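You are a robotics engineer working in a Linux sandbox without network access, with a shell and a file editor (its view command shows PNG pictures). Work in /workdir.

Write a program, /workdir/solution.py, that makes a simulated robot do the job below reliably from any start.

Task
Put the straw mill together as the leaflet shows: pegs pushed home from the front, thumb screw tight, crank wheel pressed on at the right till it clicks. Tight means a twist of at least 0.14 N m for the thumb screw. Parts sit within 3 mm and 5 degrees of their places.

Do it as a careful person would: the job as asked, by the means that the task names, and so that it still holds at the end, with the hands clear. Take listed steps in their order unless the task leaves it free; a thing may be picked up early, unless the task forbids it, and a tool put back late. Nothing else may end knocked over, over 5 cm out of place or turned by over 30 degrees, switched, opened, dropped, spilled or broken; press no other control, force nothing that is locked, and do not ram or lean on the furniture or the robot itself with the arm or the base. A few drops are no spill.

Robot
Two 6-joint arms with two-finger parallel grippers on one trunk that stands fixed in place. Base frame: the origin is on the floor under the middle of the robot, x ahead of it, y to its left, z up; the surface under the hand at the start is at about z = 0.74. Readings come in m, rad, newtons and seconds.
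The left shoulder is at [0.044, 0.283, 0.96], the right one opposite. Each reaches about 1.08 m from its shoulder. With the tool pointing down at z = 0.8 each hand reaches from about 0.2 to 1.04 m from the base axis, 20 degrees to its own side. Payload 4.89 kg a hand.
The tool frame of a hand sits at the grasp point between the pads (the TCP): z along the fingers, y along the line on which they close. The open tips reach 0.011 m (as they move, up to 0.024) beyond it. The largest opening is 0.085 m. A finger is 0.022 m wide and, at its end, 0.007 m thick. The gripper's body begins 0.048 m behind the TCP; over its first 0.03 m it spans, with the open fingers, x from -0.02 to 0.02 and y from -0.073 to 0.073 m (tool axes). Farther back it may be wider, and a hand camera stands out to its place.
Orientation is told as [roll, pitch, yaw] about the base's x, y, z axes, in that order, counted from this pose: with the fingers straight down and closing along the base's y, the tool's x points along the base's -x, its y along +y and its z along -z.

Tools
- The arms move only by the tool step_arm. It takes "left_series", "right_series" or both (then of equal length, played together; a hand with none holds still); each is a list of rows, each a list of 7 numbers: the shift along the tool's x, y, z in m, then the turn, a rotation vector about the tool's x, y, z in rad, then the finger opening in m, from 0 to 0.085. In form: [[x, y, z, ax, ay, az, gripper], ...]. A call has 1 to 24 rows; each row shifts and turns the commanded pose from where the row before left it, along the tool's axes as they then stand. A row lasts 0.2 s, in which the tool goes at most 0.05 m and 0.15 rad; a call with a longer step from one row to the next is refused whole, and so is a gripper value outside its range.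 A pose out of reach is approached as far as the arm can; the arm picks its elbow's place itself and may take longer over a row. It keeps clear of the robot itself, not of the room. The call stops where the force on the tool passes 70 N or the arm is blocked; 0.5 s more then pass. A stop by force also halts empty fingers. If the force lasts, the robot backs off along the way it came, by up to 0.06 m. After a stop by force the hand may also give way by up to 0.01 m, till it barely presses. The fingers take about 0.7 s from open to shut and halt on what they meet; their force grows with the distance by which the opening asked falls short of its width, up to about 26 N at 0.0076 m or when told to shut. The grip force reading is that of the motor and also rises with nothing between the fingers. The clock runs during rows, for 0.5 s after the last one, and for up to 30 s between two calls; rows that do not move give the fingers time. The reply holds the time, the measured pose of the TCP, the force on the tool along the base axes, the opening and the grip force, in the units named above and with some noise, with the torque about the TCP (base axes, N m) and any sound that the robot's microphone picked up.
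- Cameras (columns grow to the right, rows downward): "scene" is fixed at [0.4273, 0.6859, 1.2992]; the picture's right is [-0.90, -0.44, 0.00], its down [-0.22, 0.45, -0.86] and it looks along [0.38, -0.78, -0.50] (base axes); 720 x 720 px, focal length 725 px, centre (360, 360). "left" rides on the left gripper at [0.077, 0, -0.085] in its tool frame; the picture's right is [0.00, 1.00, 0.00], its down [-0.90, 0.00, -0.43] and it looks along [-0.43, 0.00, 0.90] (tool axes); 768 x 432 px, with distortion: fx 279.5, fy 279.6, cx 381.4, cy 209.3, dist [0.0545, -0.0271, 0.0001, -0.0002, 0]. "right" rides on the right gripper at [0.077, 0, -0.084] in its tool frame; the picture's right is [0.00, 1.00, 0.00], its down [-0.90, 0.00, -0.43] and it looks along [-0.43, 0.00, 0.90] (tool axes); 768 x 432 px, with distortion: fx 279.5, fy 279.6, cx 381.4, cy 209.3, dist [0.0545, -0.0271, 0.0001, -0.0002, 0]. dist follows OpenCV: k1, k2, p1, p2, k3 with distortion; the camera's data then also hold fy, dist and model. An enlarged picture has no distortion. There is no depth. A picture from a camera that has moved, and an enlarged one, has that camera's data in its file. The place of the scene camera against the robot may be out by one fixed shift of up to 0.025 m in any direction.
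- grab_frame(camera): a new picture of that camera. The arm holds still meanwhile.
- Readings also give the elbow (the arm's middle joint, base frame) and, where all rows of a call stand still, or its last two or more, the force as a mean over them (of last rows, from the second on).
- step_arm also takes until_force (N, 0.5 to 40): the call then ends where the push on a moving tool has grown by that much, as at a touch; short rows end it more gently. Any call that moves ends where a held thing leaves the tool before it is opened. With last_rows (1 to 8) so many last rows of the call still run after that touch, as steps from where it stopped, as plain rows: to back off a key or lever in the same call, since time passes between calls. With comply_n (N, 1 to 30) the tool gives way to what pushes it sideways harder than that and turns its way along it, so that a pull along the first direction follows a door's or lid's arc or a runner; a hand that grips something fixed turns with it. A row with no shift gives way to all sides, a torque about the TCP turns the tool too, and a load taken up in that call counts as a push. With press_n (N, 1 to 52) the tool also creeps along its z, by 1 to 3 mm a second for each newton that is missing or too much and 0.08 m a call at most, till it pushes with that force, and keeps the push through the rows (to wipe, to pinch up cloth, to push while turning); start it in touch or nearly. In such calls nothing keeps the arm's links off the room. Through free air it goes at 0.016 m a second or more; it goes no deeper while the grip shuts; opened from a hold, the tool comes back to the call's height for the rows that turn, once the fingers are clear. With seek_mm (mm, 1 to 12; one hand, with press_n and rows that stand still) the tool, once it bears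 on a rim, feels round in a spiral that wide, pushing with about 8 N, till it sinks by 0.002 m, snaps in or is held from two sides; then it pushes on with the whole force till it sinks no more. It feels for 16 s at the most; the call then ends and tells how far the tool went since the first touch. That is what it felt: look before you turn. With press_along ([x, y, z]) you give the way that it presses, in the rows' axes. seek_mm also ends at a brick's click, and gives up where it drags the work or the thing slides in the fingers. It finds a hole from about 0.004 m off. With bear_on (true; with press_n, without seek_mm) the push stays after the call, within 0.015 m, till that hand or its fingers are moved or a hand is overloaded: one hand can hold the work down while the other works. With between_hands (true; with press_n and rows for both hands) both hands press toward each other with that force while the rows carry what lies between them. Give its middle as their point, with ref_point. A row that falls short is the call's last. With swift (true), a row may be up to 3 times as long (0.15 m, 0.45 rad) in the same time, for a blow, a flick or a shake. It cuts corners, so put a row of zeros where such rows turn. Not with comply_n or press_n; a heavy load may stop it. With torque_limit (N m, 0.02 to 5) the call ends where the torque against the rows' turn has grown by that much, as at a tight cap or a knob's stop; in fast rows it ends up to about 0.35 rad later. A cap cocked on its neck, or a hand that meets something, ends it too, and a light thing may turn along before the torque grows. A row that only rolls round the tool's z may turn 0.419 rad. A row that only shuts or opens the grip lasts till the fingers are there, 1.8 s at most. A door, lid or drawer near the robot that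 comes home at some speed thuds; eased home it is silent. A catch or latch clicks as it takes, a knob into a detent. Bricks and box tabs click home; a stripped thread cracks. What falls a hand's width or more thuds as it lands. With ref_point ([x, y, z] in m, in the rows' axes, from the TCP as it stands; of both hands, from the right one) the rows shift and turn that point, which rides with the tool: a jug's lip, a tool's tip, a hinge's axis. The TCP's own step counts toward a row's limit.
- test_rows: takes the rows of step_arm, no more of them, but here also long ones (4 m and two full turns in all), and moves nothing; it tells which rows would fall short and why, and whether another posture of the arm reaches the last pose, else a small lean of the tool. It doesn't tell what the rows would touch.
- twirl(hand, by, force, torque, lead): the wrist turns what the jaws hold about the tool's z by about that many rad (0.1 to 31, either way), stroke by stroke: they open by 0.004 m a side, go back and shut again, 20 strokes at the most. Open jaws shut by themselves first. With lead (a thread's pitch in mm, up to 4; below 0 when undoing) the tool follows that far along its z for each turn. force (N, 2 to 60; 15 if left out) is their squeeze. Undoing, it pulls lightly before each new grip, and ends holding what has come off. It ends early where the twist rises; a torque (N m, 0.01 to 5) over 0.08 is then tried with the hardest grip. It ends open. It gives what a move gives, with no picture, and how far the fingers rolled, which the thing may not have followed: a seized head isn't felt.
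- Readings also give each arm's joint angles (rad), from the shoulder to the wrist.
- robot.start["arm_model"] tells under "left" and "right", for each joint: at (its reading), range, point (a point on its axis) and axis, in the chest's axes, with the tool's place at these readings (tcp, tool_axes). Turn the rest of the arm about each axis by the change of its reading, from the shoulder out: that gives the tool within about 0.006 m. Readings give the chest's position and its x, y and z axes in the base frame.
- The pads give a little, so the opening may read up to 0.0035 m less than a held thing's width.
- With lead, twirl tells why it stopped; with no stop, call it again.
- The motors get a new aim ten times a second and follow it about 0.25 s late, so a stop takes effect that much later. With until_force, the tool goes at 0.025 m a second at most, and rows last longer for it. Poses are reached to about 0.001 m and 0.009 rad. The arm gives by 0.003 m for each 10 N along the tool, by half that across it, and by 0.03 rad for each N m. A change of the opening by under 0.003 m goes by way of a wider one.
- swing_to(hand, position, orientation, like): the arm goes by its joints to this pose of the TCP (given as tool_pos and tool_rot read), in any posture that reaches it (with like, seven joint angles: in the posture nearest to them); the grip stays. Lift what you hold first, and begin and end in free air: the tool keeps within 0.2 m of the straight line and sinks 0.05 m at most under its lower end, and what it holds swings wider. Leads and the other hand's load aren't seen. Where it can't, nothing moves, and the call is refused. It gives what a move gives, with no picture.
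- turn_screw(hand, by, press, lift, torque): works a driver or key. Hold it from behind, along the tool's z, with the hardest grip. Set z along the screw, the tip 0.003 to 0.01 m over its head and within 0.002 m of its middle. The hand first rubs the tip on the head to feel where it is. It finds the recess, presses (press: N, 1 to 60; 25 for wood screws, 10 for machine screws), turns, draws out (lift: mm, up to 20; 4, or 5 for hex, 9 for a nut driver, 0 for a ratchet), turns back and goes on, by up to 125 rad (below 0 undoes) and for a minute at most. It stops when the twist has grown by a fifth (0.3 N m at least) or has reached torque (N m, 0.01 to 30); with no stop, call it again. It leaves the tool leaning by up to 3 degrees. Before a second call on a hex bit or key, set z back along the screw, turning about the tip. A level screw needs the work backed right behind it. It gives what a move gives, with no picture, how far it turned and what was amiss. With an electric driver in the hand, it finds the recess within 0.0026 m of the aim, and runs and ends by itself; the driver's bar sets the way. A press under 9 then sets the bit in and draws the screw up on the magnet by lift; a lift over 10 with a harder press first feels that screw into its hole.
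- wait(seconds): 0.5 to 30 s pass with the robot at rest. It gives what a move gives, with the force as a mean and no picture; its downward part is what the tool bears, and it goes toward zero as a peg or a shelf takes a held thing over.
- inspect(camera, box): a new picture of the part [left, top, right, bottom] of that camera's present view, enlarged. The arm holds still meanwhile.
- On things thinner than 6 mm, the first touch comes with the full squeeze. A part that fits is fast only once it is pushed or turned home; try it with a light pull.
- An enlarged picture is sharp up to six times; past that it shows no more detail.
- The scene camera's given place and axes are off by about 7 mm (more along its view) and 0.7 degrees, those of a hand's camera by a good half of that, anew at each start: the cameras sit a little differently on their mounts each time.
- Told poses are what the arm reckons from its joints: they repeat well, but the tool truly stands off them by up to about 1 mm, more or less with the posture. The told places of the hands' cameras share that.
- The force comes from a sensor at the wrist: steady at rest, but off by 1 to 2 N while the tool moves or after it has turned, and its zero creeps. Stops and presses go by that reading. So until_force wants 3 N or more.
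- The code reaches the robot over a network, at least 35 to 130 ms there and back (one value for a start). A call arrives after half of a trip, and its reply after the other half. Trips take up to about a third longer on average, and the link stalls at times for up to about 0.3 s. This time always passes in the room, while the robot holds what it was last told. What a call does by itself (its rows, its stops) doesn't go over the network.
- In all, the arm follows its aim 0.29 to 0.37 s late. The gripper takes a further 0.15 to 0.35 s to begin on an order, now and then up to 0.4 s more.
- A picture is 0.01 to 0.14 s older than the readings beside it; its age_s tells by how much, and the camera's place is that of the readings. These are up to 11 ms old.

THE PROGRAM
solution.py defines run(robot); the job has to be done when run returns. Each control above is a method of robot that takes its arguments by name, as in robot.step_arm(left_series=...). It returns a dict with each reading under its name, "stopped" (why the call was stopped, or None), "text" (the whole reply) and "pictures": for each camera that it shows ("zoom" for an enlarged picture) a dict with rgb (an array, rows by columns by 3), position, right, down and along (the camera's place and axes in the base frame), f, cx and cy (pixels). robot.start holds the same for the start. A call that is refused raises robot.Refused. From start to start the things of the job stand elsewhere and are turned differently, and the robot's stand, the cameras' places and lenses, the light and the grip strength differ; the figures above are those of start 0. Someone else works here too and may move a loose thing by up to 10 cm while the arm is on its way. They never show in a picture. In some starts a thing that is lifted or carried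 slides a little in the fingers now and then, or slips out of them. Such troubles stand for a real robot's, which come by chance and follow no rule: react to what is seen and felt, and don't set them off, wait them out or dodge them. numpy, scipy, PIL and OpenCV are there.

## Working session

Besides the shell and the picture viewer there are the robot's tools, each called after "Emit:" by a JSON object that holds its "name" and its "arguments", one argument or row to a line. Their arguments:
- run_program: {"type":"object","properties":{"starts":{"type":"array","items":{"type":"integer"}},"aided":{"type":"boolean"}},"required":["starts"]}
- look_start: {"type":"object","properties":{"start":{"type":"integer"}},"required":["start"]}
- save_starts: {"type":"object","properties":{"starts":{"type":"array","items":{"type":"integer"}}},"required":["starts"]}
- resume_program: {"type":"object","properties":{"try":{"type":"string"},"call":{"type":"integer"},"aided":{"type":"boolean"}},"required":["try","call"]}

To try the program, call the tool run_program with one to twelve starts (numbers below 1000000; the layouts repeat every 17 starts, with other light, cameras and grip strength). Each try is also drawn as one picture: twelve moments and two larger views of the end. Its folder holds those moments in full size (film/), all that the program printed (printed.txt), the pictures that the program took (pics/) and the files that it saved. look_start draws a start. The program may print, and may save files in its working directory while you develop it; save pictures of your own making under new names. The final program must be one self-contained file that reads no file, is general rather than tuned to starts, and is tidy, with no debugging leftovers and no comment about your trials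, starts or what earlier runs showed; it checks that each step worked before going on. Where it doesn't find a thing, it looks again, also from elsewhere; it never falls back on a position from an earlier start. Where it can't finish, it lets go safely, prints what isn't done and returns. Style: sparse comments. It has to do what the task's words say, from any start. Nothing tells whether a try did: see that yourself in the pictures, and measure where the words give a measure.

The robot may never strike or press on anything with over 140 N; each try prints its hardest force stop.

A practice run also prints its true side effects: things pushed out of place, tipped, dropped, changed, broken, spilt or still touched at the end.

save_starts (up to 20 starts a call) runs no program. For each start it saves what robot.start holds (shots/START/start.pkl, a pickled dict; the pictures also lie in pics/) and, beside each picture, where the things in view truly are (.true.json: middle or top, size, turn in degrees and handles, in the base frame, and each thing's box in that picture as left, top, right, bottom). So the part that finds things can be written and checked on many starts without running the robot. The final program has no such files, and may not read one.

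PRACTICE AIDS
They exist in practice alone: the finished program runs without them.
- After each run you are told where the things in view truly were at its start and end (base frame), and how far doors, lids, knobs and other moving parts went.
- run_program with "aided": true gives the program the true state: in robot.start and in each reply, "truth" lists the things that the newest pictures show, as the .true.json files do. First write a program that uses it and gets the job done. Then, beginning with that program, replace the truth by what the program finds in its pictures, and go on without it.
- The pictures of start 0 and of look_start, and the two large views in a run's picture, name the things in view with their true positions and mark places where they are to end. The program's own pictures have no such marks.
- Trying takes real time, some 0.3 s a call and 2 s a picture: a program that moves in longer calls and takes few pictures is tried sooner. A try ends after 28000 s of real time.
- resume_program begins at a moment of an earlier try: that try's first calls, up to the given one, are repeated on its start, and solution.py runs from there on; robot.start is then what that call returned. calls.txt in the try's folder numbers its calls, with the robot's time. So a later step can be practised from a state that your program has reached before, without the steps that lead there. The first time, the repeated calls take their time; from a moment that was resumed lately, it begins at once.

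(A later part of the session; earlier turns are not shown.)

```bash
cd /workdir; cat > src/a_geom.py <<'E'
"""Assembles the straw mill: models are fitted to the camera pictures, and each part is set in under force control."""
import itertools

import cv2
import numpy as np
from scipy.spatial.transform import Rotation

MM = 0.001
X, Y, Z = np.eye(3)
DOWN = np.diag([-1.0, 1.0, -1.0])
TABLE = 0.74
OPEN = 0.085


# ---------------------------------------------------------------- geometry

def rot(v):
    return cv2.Rodrigues(np.asarray(v, float))[0]


def rotvec(R):
    return Rotation.from_matrix(R[:3, :3]).as_rotvec()


def norm(v):
    return np.linalg.norm(v, axis=-1)


def unit(v):
    return v / np.maximum(norm(v), 1e-12)[..., None]


def pose(p=(0, 0, 0), R=None):
    T = np.eye(4)
    T[:3, 3] = p
    if R is not None:
        T[:3, :3] = R
    return T


def turn(v):
    return pose(R=rot(v))


def inv(T):
    return pose(-T[:3, :3].T @ T[:3, 3], T[:3, :3].T)


def apply(T, P):
    return np.asarray(P) @ T[:3, :3].T + T[:3, 3]


def spread(a, b, pitch):
    n = max(1, int(round(norm(b - a) / pitch)))
    return a + (b - a) * ((np.arange(n) + 0.5) / n)[:, None]


def edge_rows(points, tangents, n1=(0, 0, 0), n2=(0, 0, 0), fillet=0.0):
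    """Edge samples as rows of point, tangent, the two face normals and the fillet's radius."""
    columns = [np.broadcast_to(c, points.shape) for c in (points, tangents, n1, n2)]
    return np.hstack(columns + [np.full((len(points), 1), fillet)])


class Box:
    def __init__(self, xs, ys, zs, colour, fillet=0.0):
        self.lo, self.hi = np.sort([xs, ys, zs]).T * MM
        self.colour, self.fillet = colour, fillet * MM
        self.normals = np.vstack([np.eye(3), -np.eye(3)])
        self.offsets = np.r_[self.hi, -self.lo]
        self.corners = np.array(list(itertools.product(*zip(self.lo, self.hi))))

    def edges(self, pitch):
        middle = (self.lo + self.hi) / 2
        for a, b in itertools.combinations(self.corners, 2):
            if np.count_nonzero(a - b) == 1:
                n1, n2 = np.diag(np.sign(a - middle))[a == b]
                yield edge_rows(spread(a, b, pitch), unit(b - a), n1, n2, self.fillet)

    def contours(self, eye, pitch):
        return []


class Round:
    """A cylinder or a cone along one of the axes."""

    def __init__(self, axis, span, radii, colour, fillet=0.0, at=(0, 0, 0), rims=(0, 1)):
        self.axis, self.colour, self.fillet, self.rims = axis, colour, fillet * MM, rims
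        self.ends = (np.array(at) + np.outer(span, axis)) * MM
        self.radii = np.broadcast_to(radii, 2) * MM
        self.slope = (self.radii[1] - self.radii[0]) / ((span[1] - span[0]) * MM)
        out = spokes(axis, 16)
        side = unit(out - self.slope * axis)
        self.corners = np.vstack([c + r * out for c, r in zip(self.ends, self.radii)])
        self.normals = np.vstack([side, -axis, axis])
        self.offsets = np.r_[(side * self.corners[:16]).sum(1) - 0.02 * self.radii.max(),
                             -self.ends[0] @ axis, self.ends[1] @ axis]

    def edges(self, pitch):
        for k in self.rims:
            out = spokes(self.axis, max(8, int(2 * np.pi * self.radii[k] / pitch)))
            yield edge_rows(self.ends[k] + self.radii[k] * out, np.cross(self.axis, out),
                            out, (2 * k - 1) * self.axis, self.fillet)

    def contours(self, eye, pitch):
        along = (eye - self.ends[0]) @ self.axis
        across = eye - self.ends[0] - along * self.axis
        c = (self.radii[0] + self.slope * along) / max(norm(across), 1e-9)
        if abs(c) < 0.95:
            for s in (-1, 1):
                out = c * unit(across) + s * np.sqrt(1 - c * c) * np.cross(self.axis, unit(across))
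                a, b = self.ends + np.outer(self.radii, out)
                yield edge_rows(spread(a, b, pitch), unit(b - a))


def spokes(axis, n):
    a = np.arange(n) * 2 * np.pi / n
    return np.outer(np.cos(a), np.roll(axis, 1)) + np.outer(np.sin(a), np.roll(axis, 2))


def ring(centre, axis, radius):
    out = spokes(axis, int(4 * radius))
    return edge_rows((np.array(centre) + radius * out) * MM, np.cross(axis, out))


def window(centre, u, v):
    c = [(np.array(centre) + i * u + j * v) * MM for i, j in ((-1, -1), (1, -1), (1, 1), (-1, 1))]
    return np.vstack([edge_rows(spread(a, b, 1.5 * MM), unit(b - a)) for a, b in zip(c, c[1:] + c[:1])])


class Shape:
    """A union of convex solids, with marks (the rims of holes) on its faces."""

    def __init__(self, solids, marks=(), pitch=2.0):
        self.solids, self.pitch = solids, pitch * MM
        self.corners = np.vstack([s.corners for s in solids])
        self.middle = (self.corners.min(0) + self.corners.max(0)) / 2
        self.radius = norm(self.corners - self.middle).max()
        rows = np.vstack([e for s in solids for e in s.edges(self.pitch)])
        P, a, b = rows[:, :3], rows[:, 6:9] * 0.3 * MM, rows[:, 9:12] * 0.3 * MM
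        beside = (self.distance(P + a - b) < 0).astype(int) + (self.distance(P - a + b) < 0)
        opposite = self.distance(P + a + b) < 0
        rows[opposite, 12] = 0
        self.edges = np.vstack([rows[beside == opposite], *marks])

    def distance(self, P):
        return np.min([(P @ s.normals.T - s.offsets).max(-1) for s in self.solids], axis=0)

    def cast(self, origin, rays, grow=0.0):
        """For each solid, the multiple of each ray at which it enters the solid, or infinity."""
        hits = []
        for s in self.solids:
            rate = rays @ s.normals.T
            rate[np.abs(rate) < 1e-12] = 1e-12
            t = (s.offsets + grow - origin @ s.normals.T) / rate
            enter = np.where(rate < 0, t, 0).max(-1)
            leave = np.where(rate > 0, t, np.inf).min(-1)
            hits.append(np.where(enter < leave, enter, np.inf))
        return np.array(hits)

    def outline(self, eye):
        """Points and tangents of the edges as they appear from the eye."""
        rows = np.vstack([self.edges] + [c for s in self.solids for c in s.contours(eye, self.pitch)])
        rows = rows[self.cast(eye, rows[:, :3] - eye, -0.1 * MM).min(0) > 1]
        P, D, n1, n2, r = np.split(rows, [3, 6, 9, 12], axis=1)
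        sight = unit(eye - P)
        f1, f2 = (n1 * sight).sum(1), (n2 * sight).sum(1)
        graze = unit(np.cross(D, sight))
        graze *= np.sign((graze * (n1 + n2)).sum(1))[:, None]
        crease = (f1 > 0) & (f2 > 0)
        out = np.where(crease[:, None], unit(n1 + n2), graze)
        weight = np.where(crease & (r[:, 0] > 0), 0.3, 1.0)
        return P + r * (out - n1 - n2), D, weight

E
cat > src/b_models.py <<'E'

# ---------------------------------------------------------------- the kit, in mm
# The mill's axes: x to its right, y to its back, z up from the table.

def mirrored(xs, ys, zs, colour, fillet=0.0):
    def both(s):
        return {tuple(sorted(s)), tuple(sorted(-v for v in s))}
    return [Box(a, b, zs, colour, fillet) for a in sorted(both(xs)) for b in sorted(both(ys))]


def roller(colour, right_end):
    return Shape([Round(X, (-45, 45), 20, colour, 1.0), Round(X, (-64, -45), 6, 'steel', 0.8),
                  Round(X, (45, right_end), 6, 'steel', 0.8)])


SHAPES = {
    'mill': Shape(
        mirrored((-85, 85), (-90, 90), (0, 12), 'wood', 1.0)
        + mirrored((46.5, 64), (11, 27.5), (12, 152), 'red', 0.5)
        + mirrored((46.5, 64), (6.5, 11), (12, 129), 'red', 0.5)
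        + mirrored((46.5, 64), (-6.5, 6.5), (12, 44), 'red', 0.5)
        + mirrored((-22, 22), (43, 71), (12, 50), 'red', 1.0)
        + mirrored((-14.5, 14.5), (53, 61), (50, 65), 'wood', 1.0),
        [window((x, y, 139), 4.2 * X, 4.2 * Z) for x in (-55, 55) for y in (-27.5, -11, 11, 27.5)], pitch=3.0),
    'pale roller': roller('pale', 83),
    'dark roller': roller('dark', 64),
    'saddle': Shape(
        mirrored((-38.5, 38.5), (-5.5, 5.5), (16.5, 25.5), 'brass', 0.4)
        + mirrored((38.5, 45.5), (-11, 11), (16.5, 25.5), 'brass', 0.4)
        + mirrored((45.5, 47), (-5.5, 5.5), (16.5, 25.5), 'brass', 0.4)
        + mirrored((47, 63), (-6, 6), (0, 25.5), 'brass', 0.4)),
    'bridge': Shape(
        mirrored((-45.5, 45.5), (-16, 16), (0, 18), 'wood') + mirrored((45.5, 68), (-10, 10), (0, 18), 'wood'),
        [ring((0, 0, 18), Z, 8.5), ring((0, 0, 18), Z, 4.0)]
        + [window((x, y, 9), 4.2 * X, 4.2 * Z) for x in (-55, 55) for y in (-10, 10)]),
    'peg': Shape(
        [Box((-9, 9), (-24, 0), (-9, 9), 'dark', 1.5), Round(Y, (0, 56), 2.8, 'wood', rims=(0,)),
         Round(Y, (56, 60), (2.8, 0.8), 'wood', rims=(1,))], pitch=1.5),
    'screw': Shape([Round(Z, (0, 30), 4, 'steel'), Round(Z, (30, 44), 15.7, 'brass', 1.5)], pitch=1.5),
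    'guide': Shape(
        mirrored((-27, 27), (-30, 30), (0, 15), 'wood') + mirrored((22, 27), (-30, 30), (15, 21), 'dark', 0.5),
        [window((0, 0, z), 15 * X, 4.4 * Y) for z in (0, 15)]),
    'wheel': Shape(
        [Round(Z, (0, 14), 28, 'red'), Round(Z, (14, 17), 11, 'steel', 1.0),
         Round(Z, (14, 20), 4, 'pale', at=(20, 0, 0), rims=(0,)),
         Round(Z, (20, 26), (4, 6.5), 'pale', at=(20, 0, 0), rims=()),
         Round(Z, (26, 40), (6.5, 7), 'pale', 2.5, at=(20, 0, 0), rims=(1,))]),
    'block': Shape(mirrored((-22, 22), (-22, 22), (0, 24), 'wood'), [window((0, 0, 24), 4.7 * X, 4.7 * Y)]),
}

E
cat > src/c_fit.py <<'E'

# ---------------------------------------------------------------- fitting models to pictures

class Slack:
    """A small unknown shift and turn, with the spread that each component is expected to have."""

    def __init__(self, shift, angle):
        self.sigma = np.r_[np.broadcast_to(shift, 3), np.broadcast_to(angle, 3)] + 1e-7
        self.x = np.zeros(6)

    @property
    def T(self):
        return pose(self.x[:3], rot(self.x[3:]))


class Body:
    """A shape at a pose. A body that rides with a hand has its pose in that hand's tool frame."""

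    def __init__(self, kind, T, shape=None, hand=None):
        self.kind, self.shape, self.hand = kind, shape or SHAPES[kind], hand
        self.loosen(T, 0, 0)

    def loosen(self, T, shift, angle, pivot=None):
        self.pivot = pose(apply(T, self.shape.middle)) if pivot is None else pivot
        self.rest, self.slack = inv(self.pivot) @ T, Slack(shift, angle)
        return self

    @property
    def T(self):
        return self.pivot @ self.slack.T @ self.rest

    @property
    def middle(self):
        return apply(self.T, self.shape.middle)

    def carrier(self, view):
        return view.tools[self.hand] if self.hand else np.eye(4)


class View:
    """An undistorted picture with its camera, and the hands as they stood when it was taken."""

    def __init__(self, picture, mount, tools=None, screens=()):
        self.rgb = cv2.GaussianBlur(picture['rgb'].astype(np.float32), (0, 0), 0.8)
        self.f, self.centre = picture['f'], np.array([picture['cx'], picture['cy']]) - 0.5
        self.size = np.array(self.rgb.shape[1::-1])
        self.told = camera_pose(picture)
        self.mount, self.slack = mount, Slack(0.4 * MM, 0.0012)
        self.tools, self.screens = tools, list(screens)

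    @property
    def T(self):
        return self.told @ self.mount.T @ self.slack.T

    def project(self, P):
        C = apply(inv(self.T), P)
        return self.f * C[..., :2] / np.maximum(C[..., 2:], 1e-3) + self.centre

    def holds(self, uv, margin=2):
        return ((uv > margin) & (uv < self.size - 1 - margin)).all(-1)

    def hidden(self, P, bodies, grow=0.5 * MM):
        eye, mask = self.T[:3, 3], np.zeros(len(P), bool)
        rays = unit(P - eye)
        for b in list(bodies) + self.screens:
            T = b.carrier(self) @ b.T
            near = norm(np.cross(rays, apply(T, b.shape.middle) - eye)) < b.shape.radius + grow
            if near.any():
                mask[near] |= b.shape.cast(apply(inv(T), eye), (P[near] - eye) @ T[:3, :3], grow).min(0) < 1
        return mask


def camera_pose(picture):
    U, _, V = np.linalg.svd(np.array([picture['right'], picture['down'], picture['along']]).T)
    return pose(picture['position'], U @ V)


def sample(image, uv):
    uv = uv.astype(np.float32)
    return cv2.remap(image, uv[..., 0], uv[..., 1], cv2.INTER_LINEAR, borderMode=cv2.BORDER_REPLICATE)


class Trace:
    """The visible edges of a body in a view, and the picture's edges within a reach (in metres) of them."""
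    PEAKS = 4

    def __init__(self, view, body, others, reach):
        self.view, self.body = view, body
        T = body.carrier(view) @ body.T
        P, D, weight = body.shape.outline(apply(inv(T), view.T[:3, 3]))
        W = apply(T, P)
        uv = view.project(W)
        along = (view.project(W + D @ T[:3, :3].T * 1e-4) - uv) / 1e-4
        scale = view.f / np.maximum(apply(inv(view.T), W)[:, 2], 1e-3)
        keep = view.holds(uv, 5) & (norm(along) > 0.25 * scale)
        keep[keep] = ~view.hidden(W[keep], [o for o in others if o is not body])
        self.P, self.uv, self.weight, self.scale = P[keep], uv[keep], weight[keep], scale[keep]
        if not keep.any():
            return
        along = unit(along[keep])
        self.normal = along[:, ::-1] * [1, -1]
        n = int(np.clip(reach * np.median(self.scale), 4, 60)) + 2
        steps = np.arange(-n, n + 1.0)
        line = self.uv[:, None] + steps[None, :, None] * self.normal[:, None]
        colour = sum(sample(view.rgb, line + k * along[:, None]) for k in (-1.5, 0, 1.5)) / 3
        slope = (colour[:, 2:] - colour[:, :-2]) / 2
        level = cv2.blur(colour, (7, 1), borderType=cv2.BORDER_REPLICATE)[:, 1:-1] + 8
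        bright = (slope * unit(level)).sum(-1)
        g = np.sqrt(bright ** 2 + 6 * np.maximum((slope ** 2).sum(-1) - bright ** 2, 0))
        a, b, c = g[:, :-2], g[:, 1:-1], g[:, 2:]
        strength = np.where((b > a) & (b >= c), b / (norm(level[:, 1:-1]) + 30), 0)
        place = steps[2:-2] + 0.5 * (a - c) / np.minimum(a - 2 * b + c, -1e-6)
        best = np.argsort(-strength, axis=1)[:, :self.PEAKS]
        self.found = np.take_along_axis(place, best, 1)
        self.strength = np.clip((np.take_along_axis(strength, best, 1) - 0.018) / 0.07, 0, 1.5)

    def match(self, blur):
        """Each sample's offset in pixels to its likeliest edge, the belief in it, and the sample's place."""
        W = apply(self.body.carrier(self.view) @ self.body.T, self.P)
        gap = self.found - ((self.view.project(W) - self.uv) * self.normal).sum(1)[:, None]
        width = np.maximum(blur * self.scale, 1.0)[:, None]
        belief = self.strength * np.exp(-0.5 * (gap / width) ** 2)
        best = belief.argmax(1)[:, None]
        return np.take_along_axis(gap, best, 1)[:, 0], np.minimum(belief.max(1), 1), W

    def equations(self, blur):
        gap, belief, W = self.match(blur)
        camera = self.view.T
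        C = apply(inv(camera), W)
        g = np.c_[self.normal, -(self.normal * C[:, :2]).sum(1) / C[:, 2]] * (self.view.f / C[:, 2:])
        by_camera = -np.c_[g, np.cross(C, g)]
        pivot = self.body.carrier(self.view) @ self.body.pivot
        g = g @ camera[:3, :3].T @ pivot[:3, :3]
        by_body = np.c_[g, np.cross(apply(inv(pivot), W) - self.body.slack.x[:3], g)]
        noise = np.hypot(1.0, max(blur, 0.4 * MM) * self.scale)
        terms = [(self.view.mount, by_camera), (self.view.slack, by_camera), (self.body.slack, by_body)]
        return terms, gap, belief * self.weight / noise ** 2


def trace_all(views, bodies, others, reach):
    everything = list(bodies) + [o for o in others if o not in bodies]
    traces = [Trace(v, b, everything, reach) for v in views for b in bodies]
    return [t for t in traces if len(t.P)]


def fit(views, bodies, slacks, others=(), blurs=(2.0, 1.0, 0.5, 0.25)):
    """Adjusts the given slacks until the bodies' edges lie on those of the pictures; blurs are in mm."""
    index = {id(s): 6 * i for i, s in enumerate(slacks)}
    prior = np.concatenate([s.sigma for s in slacks]) ** -2.0
    for blur in np.array(blurs) * MM:
        traces = trace_all(views, bodies, others, 3 * blur)
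        for _ in range(6):
            H, b = np.diag(prior), -prior * np.concatenate([s.x for s in slacks])
            for t in traces:
                terms, gap, weight = t.equations(blur)
                terms = [(index[id(s)], J) for s, J in terms if id(s) in index]
                if terms:
                    k = np.concatenate([np.arange(i, i + 6) for i, _ in terms])
                    J = np.hstack([J for _, J in terms])
                    H[np.ix_(k, k)] += J.T @ (J * weight[:, None])
                    b[k] += J.T @ (gap * weight)
            for s, step in zip(slacks, np.linalg.solve(H, b).reshape(-1, 6)):
                s.x = s.x + step


def support(views, body, others=(), blur=0.4):
    """The share of the body's visible edges that the pictures bear out, and the number of samples."""
    traces = trace_all(views, [body], others, 3 * blur * MM)
    if not traces:
        return 0.0, 0
    belief = np.concatenate([t.match(blur * MM)[1] for t in traces])
    weight = np.concatenate([t.weight for t in traces])
    return float(np.minimum(2 * belief, 1) @ weight / weight.sum()), len(weight)

E
cat > dev/lib.py <<'E'
import glob,os,json,pickle,sys
_src=''.join(open(f).read() for f in sorted(glob.glob('/workdir/src/[a-m]_*.py')))
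open('/workdir/dev/_all.py','w').write(_src)
exec(compile(_src,'/workdir/dev/_all.py','exec'))
np.set_printoptions(precision=2,suppress=True,linewidth=170)
def draw(view,bodies,others=(),k=1):
    im=cv2.resize(view.rgb[:,:,::-1].clip(0,255).astype(np.uint8),None,fx=k,fy=k,interpolation=cv2.INTER_CUBIC)
    for t in trace_all([view],bodies,others,0.001):
        gap,bel,W=t.match(0.0004)
        for p,b in zip(view.project(W),bel):
            cv2.circle(im,tuple(int(x) for x in ((p+.5)*k-.5)*16),12,(255,255,0) if b>.3 else (255,0,255),-1,cv2.LINE_AA,4)
    return im
def sheet(ims,cols,name='a'):
    h=max(i.shape[0] for i in ims); w=max(i.shape[1] for i in ims)
    ims=[cv2.copyMakeBorder(i,0,h-i.shape[0],0,w-i.shape[1],cv2.BORDER_CONSTANT) for i in ims]
    while len(ims)%cols: ims.append(ims[0]*0)
    cv2.imwrite(f'/workdir/views/{name}.png',np.vstack([np.hstack(ims[i:i+cols]) for i in range(0,len(ims),cols)]))
def dims(views,body,slacks,others=(),fixed=(),blur=0.0004,round_axis=None):
    """least squares offsets of each distinct face coordinate"""
    idx={id(s):6*i for i,s in enumerate(slacks)}; n0=6*len(slacks); keys={}; rows=[]
    vals=[sorted(set(np.abs(body.shape.edges[np.abs(body.shape.edges[:,3+a])<1e-6][:,a]*1000).round(2))) for a in range(3)]
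    for t in trace_all(views,[body],others,0.002):
        terms,gap,w=t.equations(blur)
        g=terms[2][1][:,:3]@body.pivot[:3,:3].T@body.T[:3,:3]
        E=body.shape.edges
        for i in range(len(gap)):
            r={}
            for s,J in terms:
                if id(s) in idx:
                    for j in range(6): r[idx[id(s)]+j]=J[i,j]
            e=E[norm(E[:,:3]-t.P[i]).argmin()]
            if round_axis is None:
                if np.abs(e[3:6]).max()>0.9999:
                  for a in range(3):
                    key=('xyz'[a],round(abs(e[a])*1000,2))
                    if abs(e[3+a])<1e-6 and key not in fixed: r[n0+keys.setdefault(key,len(keys))]=g[i,a]*(np.sign(e[a]) or 1)
            else:
                ax=round_axis; p=t.P[i]; rad=p-(p@ax)*ax
                rim=abs(unit(g[i])@ax)>0.01
                if rim:
                    key=('a',round(e[:3]@ax*1000,1),round(norm(e[:3]-(e[:3]@ax)*ax)*1000,0))
                    if key[:2] not in fixed: r[n0+keys.setdefault(key,len(keys))]=g[i]@ax
                key=('r',round(norm((e[:3]-(e[:3]@ax)*ax) if rim else rad)*1000,1),0)
                if key[:2] not in fixed: r[n0+keys.setdefault(key,len(keys))]=g[i]@unit(rad)
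            rows.append((r,gap[i],w[i]))
    N=n0+len(keys); J=np.zeros((len(rows),N))
    for i,(r,_,_) in enumerate(rows):
        for k,v in r.items(): J[i,k]=v
    gap=np.array([r[1] for r in rows]); w=np.array([r[2] for r in rows])
    prior=np.r_[np.concatenate([s.sigma for s in slacks]),np.full(len(keys),0.002)]**-2.
    H=np.diag(prior)+J.T@(J*w[:,None]); x=np.linalg.solve(H,J.T@(gap*w)-prior*np.r_[np.concatenate([s.x for s in slacks]),np.zeros(len(keys))])
    sd=np.sqrt(np.diag(np.linalg.inv(H)))
    print(body.kind,'; '.join(f'{k[0]}{k[1]}{"/%d"%k[2] if len(k)>2 else ""}->{k[1]+x[n0+keys[k]]*1000:.2f}({sd[n0+keys[k]]*1000:.2f})' for k in sorted(keys) if sd[n0+keys[k]]<0.0005))
E
cat > dev/f1.py <<'E'
from lib import *
import time
log=pickle.load(open('/workdir/runs/005_start0/probe1.pkl','rb'))
mounts={s:Slack(0.004,0.008) for s in ('left','right')}
V={}
for tag,side,cmd,rd,r in log:
    if 'zoom' in r['pictures']: V.setdefault(tag,[]).append(View(r['pictures']['zoom'],mounts[side]))
T=pose([.85,-.04,.74],rot(-Z*np.pi/2)); mill=Body('mill',T).loosen(T,[.02,.02,.001],[0.001,0.001,.05])
vs=V['mill']; t=time.time()
fit(vs,[mill],[mill.slack,*mounts.values()],blurs=(8,5,3,2))
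sl=[mill.slack,*mounts.values()]+[v.slack for v in vs]
fit(vs,[mill],sl,blurs=(1,.5,.3))
print(time.time()-t, mill.T[:3,3]*1000, mill.slack.x*1000,[m.x*1000 for m in mounts.values()])
for v in vs: print(v.slack.x*1000, support([v],mill))
dims(vs,mill,sl,fixed=[('z',0)])
if __name__=='__main__': sheet([draw(v,[mill]) for v in vs[1:9:2]],2)
E
cd dev; python3 f1.py
```

```text
1.111116647720337 [840.34 -30.01 740.56] [-9.7  10.08  0.56 -1.22 -0.47 -0.63] [array([-3.96, -0.38,  1.69,  2.75,  7.23,  1.89]), array([-0.58,  0.82, 11.19, -6.85, -1.85, -3.23])]
[ 0.28  0.28 -0.17  1.78 -0.24  0.01] (0.8922651357148174, 1042)
[ 0.3  -0.22 -0.47  0.53  0.21  0.51] (0.8619174948627009, 1030)
[-0.28  0.09  0.88  0.9   1.26 -0.43] (0.8246067448120655, 1156)
[ 0.    0.38 -0.64  0.54 -0.58 -0.56] (0.9054014292469995, 1177)
[ 0.08  0.15  0.4  -1.72 -0.97  1.01] (0.9359430891917444, 970)
[-0.4  -0.68  0.11 -2.18  0.28 -0.61] (0.9075037643182885, 967)
[-0.43  0.39  0.04  1.17  0.83 -1.1 ] (0.8346177841643826, 1121)
[ 0.64  0.15 -0.03  1.23  0.63  0.32] (0.8342693322034106, 1037)
[-0.25 -0.54  0.01 -2.34 -1.29  0.82] (0.8797572334073959, 1019)
mill x14.5->14.77(0.08); x22.0->21.99(0.10); x46.5->46.35(0.21); x50.8->51.39(0.24); x59.2->59.22(0.27); x64.0->64.25(0.28); x85.0->85.14(0.37); y6.5->6.66(0.04); y11.0->10.90(0.06); y27.5->27.86(0.12); y43.0->42.82(0.19); y53.0->52.64(0.24); y61.0->60.53(0.28); y71.0->70.53(0.32); y90.0->90.19(0.39); z12.0->13.45(0.36); z44.0->44.99(0.40); z50.0->52.44(0.38); z65.0->66.50(0.40)
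```

View /workdir/views/a.png

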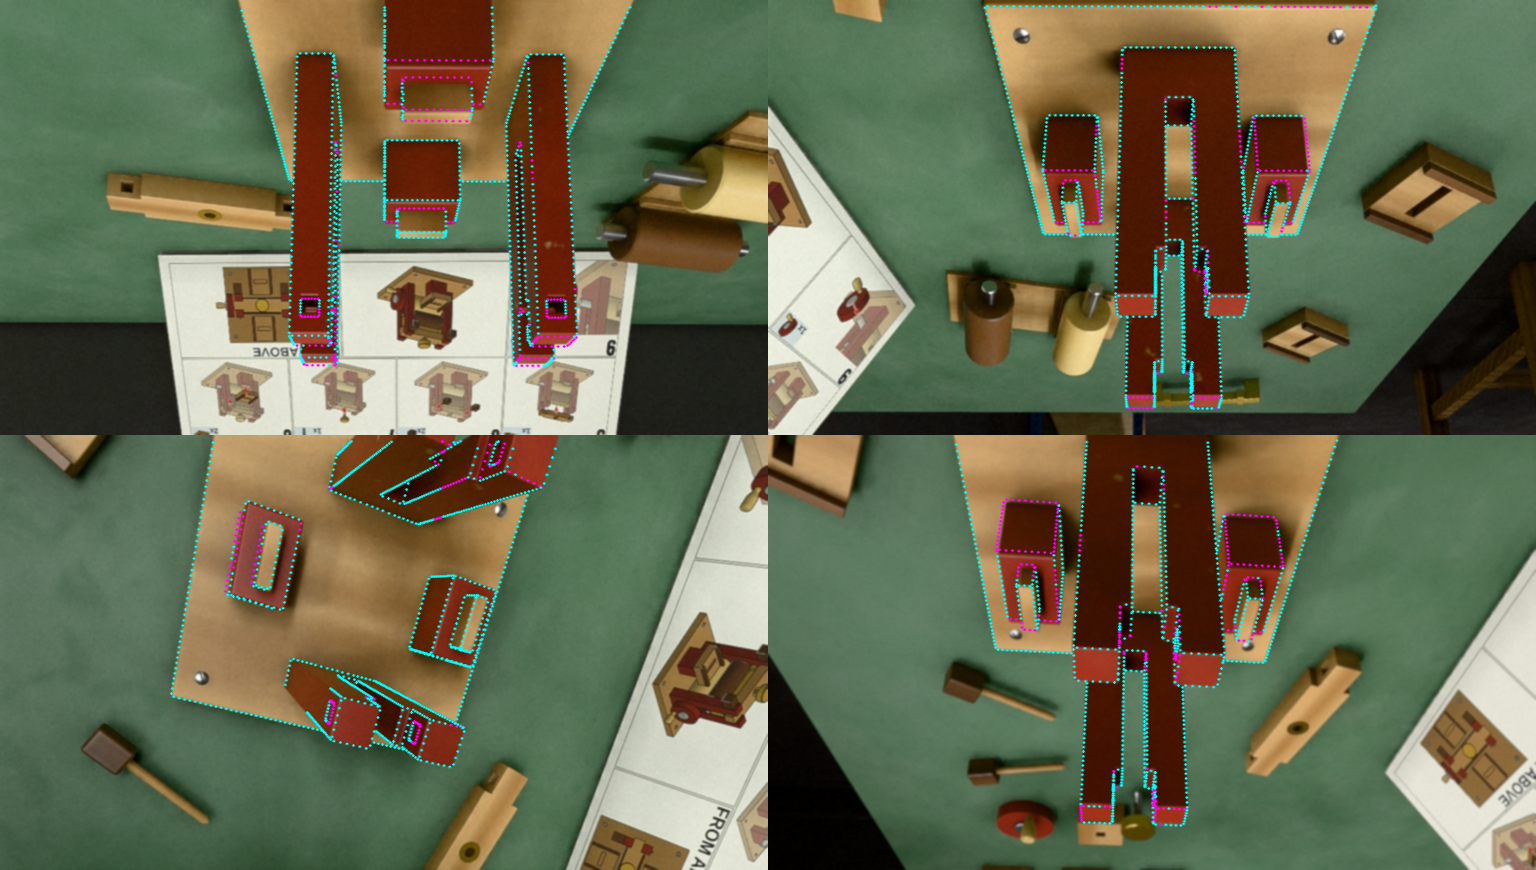

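```bash
cd /workdir; python3 - <<'E'
import re
s=open('src/b_models.py').read()
a=s.index("        mirrored((-85"); b=s.index("    'pale roller'")
s=s[:a]+"""        mirrored((-85, 85), (-90, 90), (0, 14), 'wood', 1.5)
        + mirrored((46, 64), (10.8, 28), (14, 153), 'red', 0.8)
        + mirrored((46, 64), (6.6, 10.8), (14, 129), 'red', 0.8)
        + mirrored((46, 64), (-6.6, 6.6), (14, 45), 'red', 0.8)
        + mirrored((-22, 22), (42.5, 70.5), (14, 53), 'red', 1.5)
        + mirrored((-15, 15), (52.5, 60.5), (53, 67), 'wood', 1.5),
        [window((x, y, 138), 3.7 * X, 3.7 * Z) for x in (-55, 55) for y in (-28, -10.8, 10.8, 28)], pitch=3.0),
"""+s[b:]
open('src/b_models.py','w').write(s)
E
cd dev; sed -i "s/fixed=\[('z',0)\]/fixed=[('z',14)],blur=0.0006/" f1.py; cat >> f1.py <<'E'
if __name__=='__main__':
  for side in mounts:
    for k in (0.98,0.99,1,1.01,1.02,1.03):
        ws=[v for v in vs if v.mount is mounts[side]]
        for v in ws: v.f*=k
        fit(ws,[mill],[mill.slack,mounts[side]],blurs=(3,2,1))
        fit(ws,[mill],[mill.slack,mounts[side]]+[v.slack for v in ws],blurs=(1,.5,.3))
        print(side,k,round(support(ws,mill,blur=.2)[0],3),mounts[side].x*1000,mill.T[:3,3]*1000,round(sum(((v.slack.x/v.slack.sigma)**2).sum() for v in ws),1))
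        for v in ws: v.f/=k
E
python3 f1.py
```

```text
1.3035316467285156 [839.72 -29.88 740.55] [-10.28  10.18   0.55  -0.85   0.1    0.01] [array([-5.  , -0.49, -0.27,  0.39,  9.72,  0.79]), array([ -0.17,   0.23,  10.05, -10.56,  -2.54,  -2.86])]
[ 0.11 -0.48  0.11  0.31  0.04  0.04] (0.9607921966650887, 1011)
[ 0.13 -0.52  0.09 -0.73  0.43  0.67] (0.9336154913692145, 1000)
[ 0.37  0.35  0.04  1.   -0.04  0.55] (0.9599728959369462, 1132)
[ 0.06  0.59 -0.53 -0.42  0.42 -0.43] (0.9418887101118943, 1143)
[-0.47  0.37  0.35 -0.81  0.23  0.06] (0.9773954796757346, 939)
[-0.2  -0.3   0.04  0.42 -1.13 -0.95] (0.9688605853093173, 952)
[-0.8   0.54  0.26  1.27  2.04 -1.48] (0.9442820151689604, 1102)
[ 0.94  0.12 -0.39  0.06 -0.72  0.08] (0.9278261835158478, 1013)
[-0.19 -0.67  0.13 -1.33 -1.1   1.42] (0.9562567169091744, 998)
mill x15.0->14.94(0.09); x22.0->22.04(0.10); x46.0->46.37(0.20); x51.3->51.64(0.24); x58.7->59.17(0.28); x64.0->64.42(0.28); x85.0->85.35(0.37); y6.6->6.67(0.05); y10.8->10.74(0.06); y28.0->28.10(0.12); y42.5->42.65(0.19); y52.5->52.50(0.24); y60.5->60.56(0.27); y70.5->70.48(0.31); y90.0->90.46(0.39); z0.0->-0.64(0.48); z45.0->45.37(0.26); z53.0->53.65(0.20); z67.0->67.22(0.26)
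left 0.98 0.936 [-3.99 -1.57  4.01 -4.23  6.72  3.  ] [839.24 -28.84 741.41] 11.9
left 0.99 0.942 [-4.   -0.86  1.25 -1.55  6.63  3.36] [839.15 -28.76 741.24] 12.3
left 1 0.946 [-4.01 -0.15 -1.48  0.94  6.57  3.48] [839.07 -28.73 741.16] 14.8
left 1.01 0.946 [-4.07  0.57 -4.21  3.41  6.63  3.58] [838.98 -28.71 741.11] 18.6
left 1.02 0.946 [-4.1   1.24 -6.94  5.75  6.55  3.84] [838.88 -28.7  741.05] 23.0
left 1.03 0.945 [-4.04  1.8  -9.66  7.75  6.03  4.29] [838.78 -28.72 741.  ] 28.6
right 0.98 0.949 [ -0.22  -1.08  15.47 -15.65  -3.47  -1.76] [840.   -30.21 740.84] 11.3
right 0.99 0.956 [ -0.17  -0.36  12.66 -13.15  -3.49  -1.58] [839.9  -30.13 740.83] 11.5
right 1 0.959 [ -0.16   0.44   9.8  -10.67  -3.28  -1.58] [839.78 -30.04 740.94] 14.3
right 1.01 0.959 [-0.12  1.25  6.99 -8.18 -3.14 -1.65] [839.68 -29.96 741.03] 18.7
right 1.02 0.96 [-0.17  2.11  4.32 -5.3  -2.53 -2.37] [839.63 -29.87 740.93] 23.8
right 1.03 0.956 [-0.06  2.75  1.47 -3.22 -2.65 -2.34] [839.55 -29.78 740.92] 32.2
```

```bash
cd /workdir/dev; python3 - <<'E'
s=open('f1.py').read()
s=s[:s.index("dims(vs")]
s=s.replace("for v in vs: print(v.slack.x*1000, support([v],mill))\n","").replace("[.02,.02,.001],[0.001,0.001,.05]","[.02,.02,.0001],[0.0001,0.0001,.05]")
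s+='''
dims(vs,mill,sl,fixed=[('z',14),('x',85),('y',90),('x',64)],blur=0.0006)
ims=[]
for tag,kind,c,yaw,fx,ax in (('bridge','bridge',[.97,-.178,.74],-105,[('z',18),('x',68)],None),('peg','peg',[.748-.0156,-.169+.009,.749],-120,[('y',24)],None),('wheel','wheel',[.745,-.356,.74],71,[('a',0)],Z),
   ('screw','screw',[.854,-.309,.74],0,[('a',44)],Z),('screw','block',[.82,-.35,.74],0,[('z',24)],None),('rollers','pale roller',[.9165,.1874,.765],-99,[('a',-45)],X),('rollers','dark roller',[.995,.167,.765],-109,[('a',-45)],X),
   ('saddle','saddle',[.795,.348,.74],6,[('x',63),('z',25.5)],None),('guide','guide',[.708,.216,.74],54,[('z',21),('y',30)],None)):
    T=pose(c,rot(Z*np.radians(yaw))); b=Body(kind,T).loosen(T,[.003,.003,.0003],[.001,.001,.05])
    ws=V[tag]; sl=[b.slack]+[v.slack for v in ws]
    fit(ws,[b],sl,blurs=(2,1,.5,.3))
    print(kind,b.slack.x*1000,support(ws,b))
    dims(ws,b,sl,fixed=fx,blur=.0006,round_axis=ax)
    if kind=='peg': dims(ws,b,sl,fixed=fx,blur=.0006,round_axis=Y)
    for v in ws[-2:]:
        u=v.project(apply(b.T,b.shape.corners)); lo=np.maximum(u.min(0)-10,0).astype(int); hi=(u.max(0)+10).astype(int)
        im=draw(v,[b],k=2)[2*lo[1]:2*hi[1],2*lo[0]:2*hi[0]]; k=min(400/im.shape[1],400/im.shape[0])
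        if kind!='block': ims.append(cv2.resize(im,None,fx=k,fy=k,interpolation=cv2.INTER_AREA))
sheet(ims,4)
'''
open('f1.py','w').write(s)
E
python3 f1.py
```

```text
1.0338447093963623 [839.89 -29.72 740.03] [-10.11  10.28   0.03  -0.03   0.01  -0.49] [array([-4.87, -0.73,  0.1 ,  0.63,  9.64,  1.45]), array([ -0.15,  -0.1 ,  10.46, -10.55,  -2.85,  -2.23])]
mill x15.0->14.86(0.06); x22.0->21.92(0.04); x46.0->46.11(0.03); x51.3->51.34(0.09); x58.7->58.82(0.10); y6.6->6.62(0.04); y10.8->10.68(0.04); y28.0->27.96(0.03); y42.5->42.42(0.05); y52.5->52.21(0.06); y60.5->60.22(0.07); y70.5->70.10(0.06); z0.0->-0.21(0.46); z45.0->45.31(0.22); z53.0->53.56(0.10); z67.0->67.06(0.12); z129.0->129.16(0.15); z134.3->134.11(0.16); z141.7->142.00(0.15); z153.0->152.29(0.10)
bridge [-0.02  0.14 -0.11 -0.26 -0.66  6.47] (0.9894518409189482, 668)
bridge x4.0->3.98(0.40); x8.5->8.53(0.40); x45.5->45.27(0.11); x50.8->51.26(0.23); x59.2->58.88(0.22); y4.0->3.99(0.40); y10.0->9.99(0.07); y16.0->16.00(0.06); z0.0->0.59(0.13); z4.8->4.95(0.27); z13.2->13.52(0.26)
peg [ 0.04  0.4  -0.06 -0.08 -0.3  -0.75] (0.9678784256953449, 547)
peg x0.8->1.03(0.10); x9.0->8.82(0.07); y0.0->-0.24(0.14); y60.0->60.06(0.28); z9.0->8.68(0.11)
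peg r0.8/0->1.19(0.20); r2.8/0->3.00(0.04); r9.0/0->8.57(0.31); r9.3/0->8.87(0.32); r9.8/0->9.34(0.33); r10.4/0->9.89(0.35); r11.7/0->11.57(0.15); r12.1/0->11.78(0.08); r12.2/0->11.83(0.48)
wheel [-0.05  0.01  0.29 -0.14 -0.2   8.93] (0.9708105925419563, 670)
wheel a14.0/11->13.88(0.29); a14.0/28->13.96(0.16); a17.0/11->17.24(0.21); a40.0/27->39.67(0.48); r11.0/0->10.94(0.06); r14.0/0->13.87(0.29); r16.3/0->16.22(0.41); r23.5/0->23.49(0.47); r23.7/0->23.93(0.39); r26.1/0->26.27(0.47); r26.8/0->26.98(0.22); r27.0/0->27.12(0.47); r28.0/0->28.09(0.05)
screw [  1.16   1.35   0.32  -0.07  -0.31 -44.4 ] (0.761356601837294, 299)
screw a0.0/4->1.32(0.39); a30.0/16->31.45(0.28); r4.0/0->3.95(0.09); r15.7/0->15.59(0.08)
block [-0.52 -0.07  0.05  0.   -0.14 -1.01] (1.0, 296)
block x4.7->4.64(0.15); x22.0->22.03(0.08); y4.7->4.69(0.15); y22.0->22.05(0.07)
pale roller [ -0.94  -0.44  -0.03   0.31  -0.08 -92.06] (0.8927884032904766, 504)
pale roller a-64.0/6->-64.00(0.28); a45.0/6->44.49(0.33); a45.0/20->44.77(0.23); a83.0/6->82.44(0.31); r6.0/0->6.00(0.08); r20.0/0->20.02(0.06)
dark roller [-0.34 -0.6  -0.21  0.29 -0.07 82.99] (0.841922230375244, 468)
dark roller a-64.0/6->-63.96(0.28); a45.0/6->44.21(0.38); a45.0/20->44.54(0.24); a64.0/6->63.29(0.35); r6.0/0->6.02(0.10); r20.0/0->20.00(0.07)
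saddle [-0.92  0.32 -0.03 -0.01  0.33  0.85] (0.8821129758666371, 868)
saddle x38.5->38.28(0.15); x45.5->45.07(0.13); x47.0->47.18(0.17); y5.5->5.58(0.05); y6.0->5.81(0.06); y11.0->10.79(0.10); z0.0->0.27(0.20); z16.5->15.83(0.16)
guide [-0.15  0.31 -0.38  0.12 -0.64  6.59] (0.9495912880611252, 998)
guide x15.0->15.29(0.13); x22.0->21.65(0.06); x27.0->26.88(0.06); y4.4->4.44(0.07); z0.0->0.28(0.15); z15.0->14.71(0.11)
```

View /workdir/views/a.png

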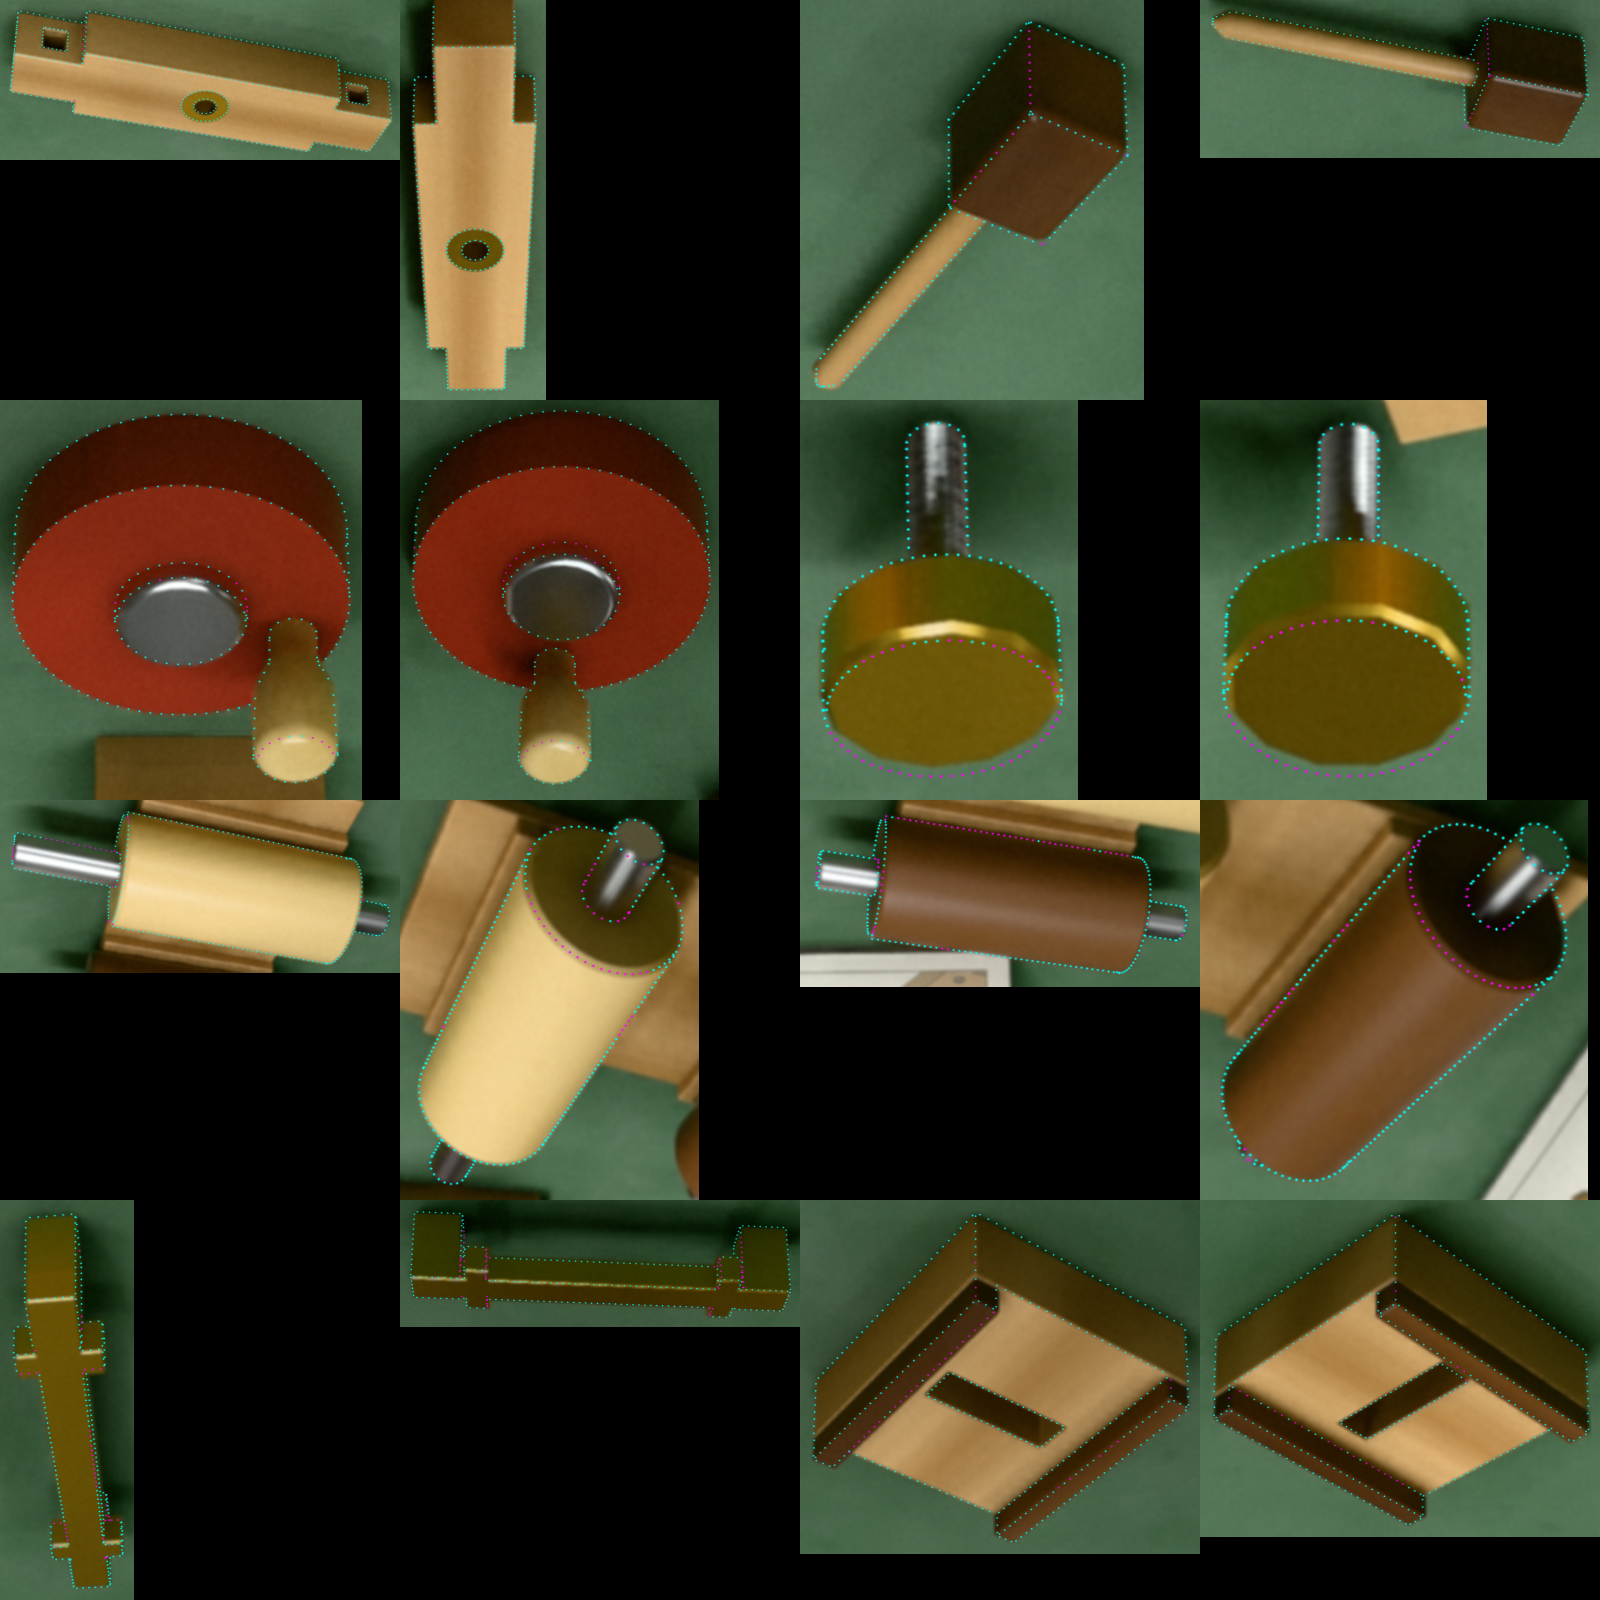

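```bash
cd /workdir; python3 - <<'E'
s=open('src/b_models.py').read()
a=s.index("SHAPES = {")
s=s[:a]+'''SHAPES = {
    'mill': Shape(
        mirrored((-85, 85), (-90, 90), (0, 14), 'wood', 1.5)
        + mirrored((46, 64), (10.7, 28), (14, 152.3), 'red', 0.8)
        + mirrored((46, 64), (6.6, 10.7), (14, 129), 'red', 0.8)
        + mirrored((46, 64), (-6.6, 6.6), (14, 45.3), 'red', 0.8)
        + mirrored((-22, 22), (42.1, 70.1), (14, 53.5), 'red', 1.5)
        + mirrored((-15, 15), (52.1, 60.1), (53.5, 67), 'wood', 1.5),
        [window((x, y, 138), 3.8 * X, 3.8 * Z) for x in (-55, 55) for y in (-28, -10.7, 10.7, 28)], pitch=3.0),
    'pale roller': roller('pale', 83),
    'dark roller': roller('dark', 64),
    'saddle': Shape(
        mirrored((-38.2, 38.2), (-5.5, 5.5), (15.5, 25.5), 'brass', 0.6)
        + mirrored((38.2, 45.2), (-11, 11), (15.5, 25.5), 'brass', 0.6)
        + mirrored((45.2, 47), (-5.5, 5.5), (15.5, 25.5), 'brass', 0.6)
        + mirrored((47, 63), (-5.9, 5.9), (0, 25.5), 'brass', 0.6)),
    'bridge': Shape(
        mirrored((-45.3, 45.3), (-16, 16), (0, 18), 'wood') + mirrored((45.3, 68), (-10, 10), (0, 18), 'wood'),
        [ring((0, 0, 18), Z, 8.5), ring((0, 0, 18), Z, 4.0), ring((0, 0, 0), Z, 4.0)]
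        + [window((x, y, 9), 4.0 * X, 4.0 * Z) for x in (-55, 55) for y in (-10, 10)]),
    'peg': Shape(
        [Box((-9, 9), (-24, 0), (-9, 9), 'dark', 2.0), Round(Y, (0, 56), 3.0, 'wood', rims=(0,)),
         Round(Y, (56, 60), (3.0, 1.1), 'wood', rims=(1,))], pitch=1.5),
    'screw': Shape(
        [Round(Z, (0, 32), 4, 'steel', 0.8), Round(Z, (32, 42.5), 15.7, 'brass', rims=(0,)),
         Round(Z, (42.5, 44), (15.7, 14.3), 'brass', rims=(1,))], pitch=1.5),
    'guide': Shape(
        mirrored((-27, 27), (-30, 30), (0, 14.7), 'wood') + mirrored((21.6, 27), (-30, 30), (14.7, 21), 'dark', 0.8),
        [window((0, 0, z), 15.4 * X, 4.4 * Y) for z in (0, 14.7)]),
    'wheel': Shape(
        [Round(Z, (0, 14), 28, 'red'), Round(Z, (14, 17), 11, 'steel', 1.0, rims=(1,)),
         Round(Z, (14, 20), 4.4, 'pale', at=(20, 0, 0), rims=(0,)),
         Round(Z, (20, 26), (4.4, 6.6), 'pale', at=(20, 0, 0), rims=()),
         Round(Z, (26, 40), (6.6, 7.1), 'pale', 2.5, at=(20, 0, 0), rims=(1,))]),
    'block': Shape(mirrored((-22, 22), (-22, 22), (0, 24), 'wood'), [window((0, 0, 24), 4.7 * X, 4.7 * Y)]),
}

'''
open('src/b_models.py','w').write(s)
E
cd dev; cat > f2.py <<'E'
from lib import *
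def undist(p):
    p=dict(p)
    if 'dist' in p:
        K=np.array([[p['f'],0,p['cx']-.5],[0,p['fy'],p['cy']-.5],[0,0,1]]); p['rgb']=cv2.undistort(p['rgb'],K,p['dist'])
    return p
if __name__=='__main__':
  sh=SHAPES['mill']; P=np.vstack([np.random.uniform(s.lo,s.hi,(int(np.prod(s.hi-s.lo)*1e6)+1,3)) for s in sh.solids if s.colour=='red'])
  out={}
  for s in range(17):
    d=pickle.load(open(f'/workdir/shots/{s}/start.pkl','rb'))
    vs=[View(undist(p),Slack(.005,.008)) for p in d['pictures'].values()]
    red=[cv2.GaussianBlur((v.rgb[...,0]>2.2*v.rgb[...,1]+8).astype(np.float32),(0,0),2) for v in vs]
    best=max(((sum(sample(m,v.project(apply(T,P))[None]).mean() for m,v in zip(red,vs)),T) for T in (pose([x,y,.74],rot(Z*a)) for x in np.arange(.6,1,.01) for y in np.arange(-.2,.25,.01) for a in (0,-np.pi/2))),key=lambda t:t[0])
    T=best[1]; m=Body('mill',T).loosen(T,[.02,.02,0],[0,0,.1])
    fit(vs,[m],[m.slack]+[v.mount for v in vs],blurs=(6,4,2,1))
    p=m.T[:3,3]; out[s]=m.T
    print(s,p*1000,np.degrees(rotvec(m.T)[2]).round(1),round(support(vs,m)[0],2),'dist R',norm(p[:2]-[.06,-.42]).round(3),'L',norm(p[:2]-[.06,.42]).round(3))
  pickle.dump(out,open('mills.pkl','wb'))
E
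python3 f2.py
```

```text
0 [842.22 -34.12 740.  ] -90.0 0.65 dist R 0.872 L 0.904
1 [840.45 -85.47 740.  ] -90.4 0.68 dist R 0.849 L 0.93
2 [840.26 -84.05 740.  ] -90.1 0.76 dist R 0.85 L 0.929
3 [ 871.75 -113.56  740.  ] -89.5 0.56 dist R 0.868 L 0.971
4 [890.4  -80.38 740.  ] -89.9 0.65 dist R 0.897 L 0.97
5 [ 843.31 -133.11  740.  ] -90.3 0.81 dist R 0.834 L 0.959
6 [ 900.29 -140.88  740.  ] -90.3 0.62 dist R 0.885 L 1.01
7 [846.32 -81.71 740.  ] -90.1 0.79 dist R 0.856 L 0.933
8 [892.61 -29.06 740.  ] -89.8 0.75 dist R 0.92 L 0.946
9 [729.01 186.89 740.  ] -0.3 0.87 dist R 0.903 L 0.708
10 [836.61 -11.06 740.  ] -89.9 0.54 dist R 0.878 L 0.888
11 [893.31 -31.51 740.  ] -89.8 0.81 dist R 0.919 L 0.948
12 [841.   -31.55 740.  ] -90.0 0.83 dist R 0.872 L 0.902
13 [841.96 -76.08 740.  ] -90.0 0.6 dist R 0.854 L 0.926
14 [843.14 -26.85 740.  ] -89.4 0.71 dist R 0.876 L 0.902
15 [870.34 -76.77 740.  ] -89.7 0.51 dist R 0.88 L 0.95
16 [888.15 -25.87 740.  ] -89.9 0.81 dist R 0.917 L 0.941
```

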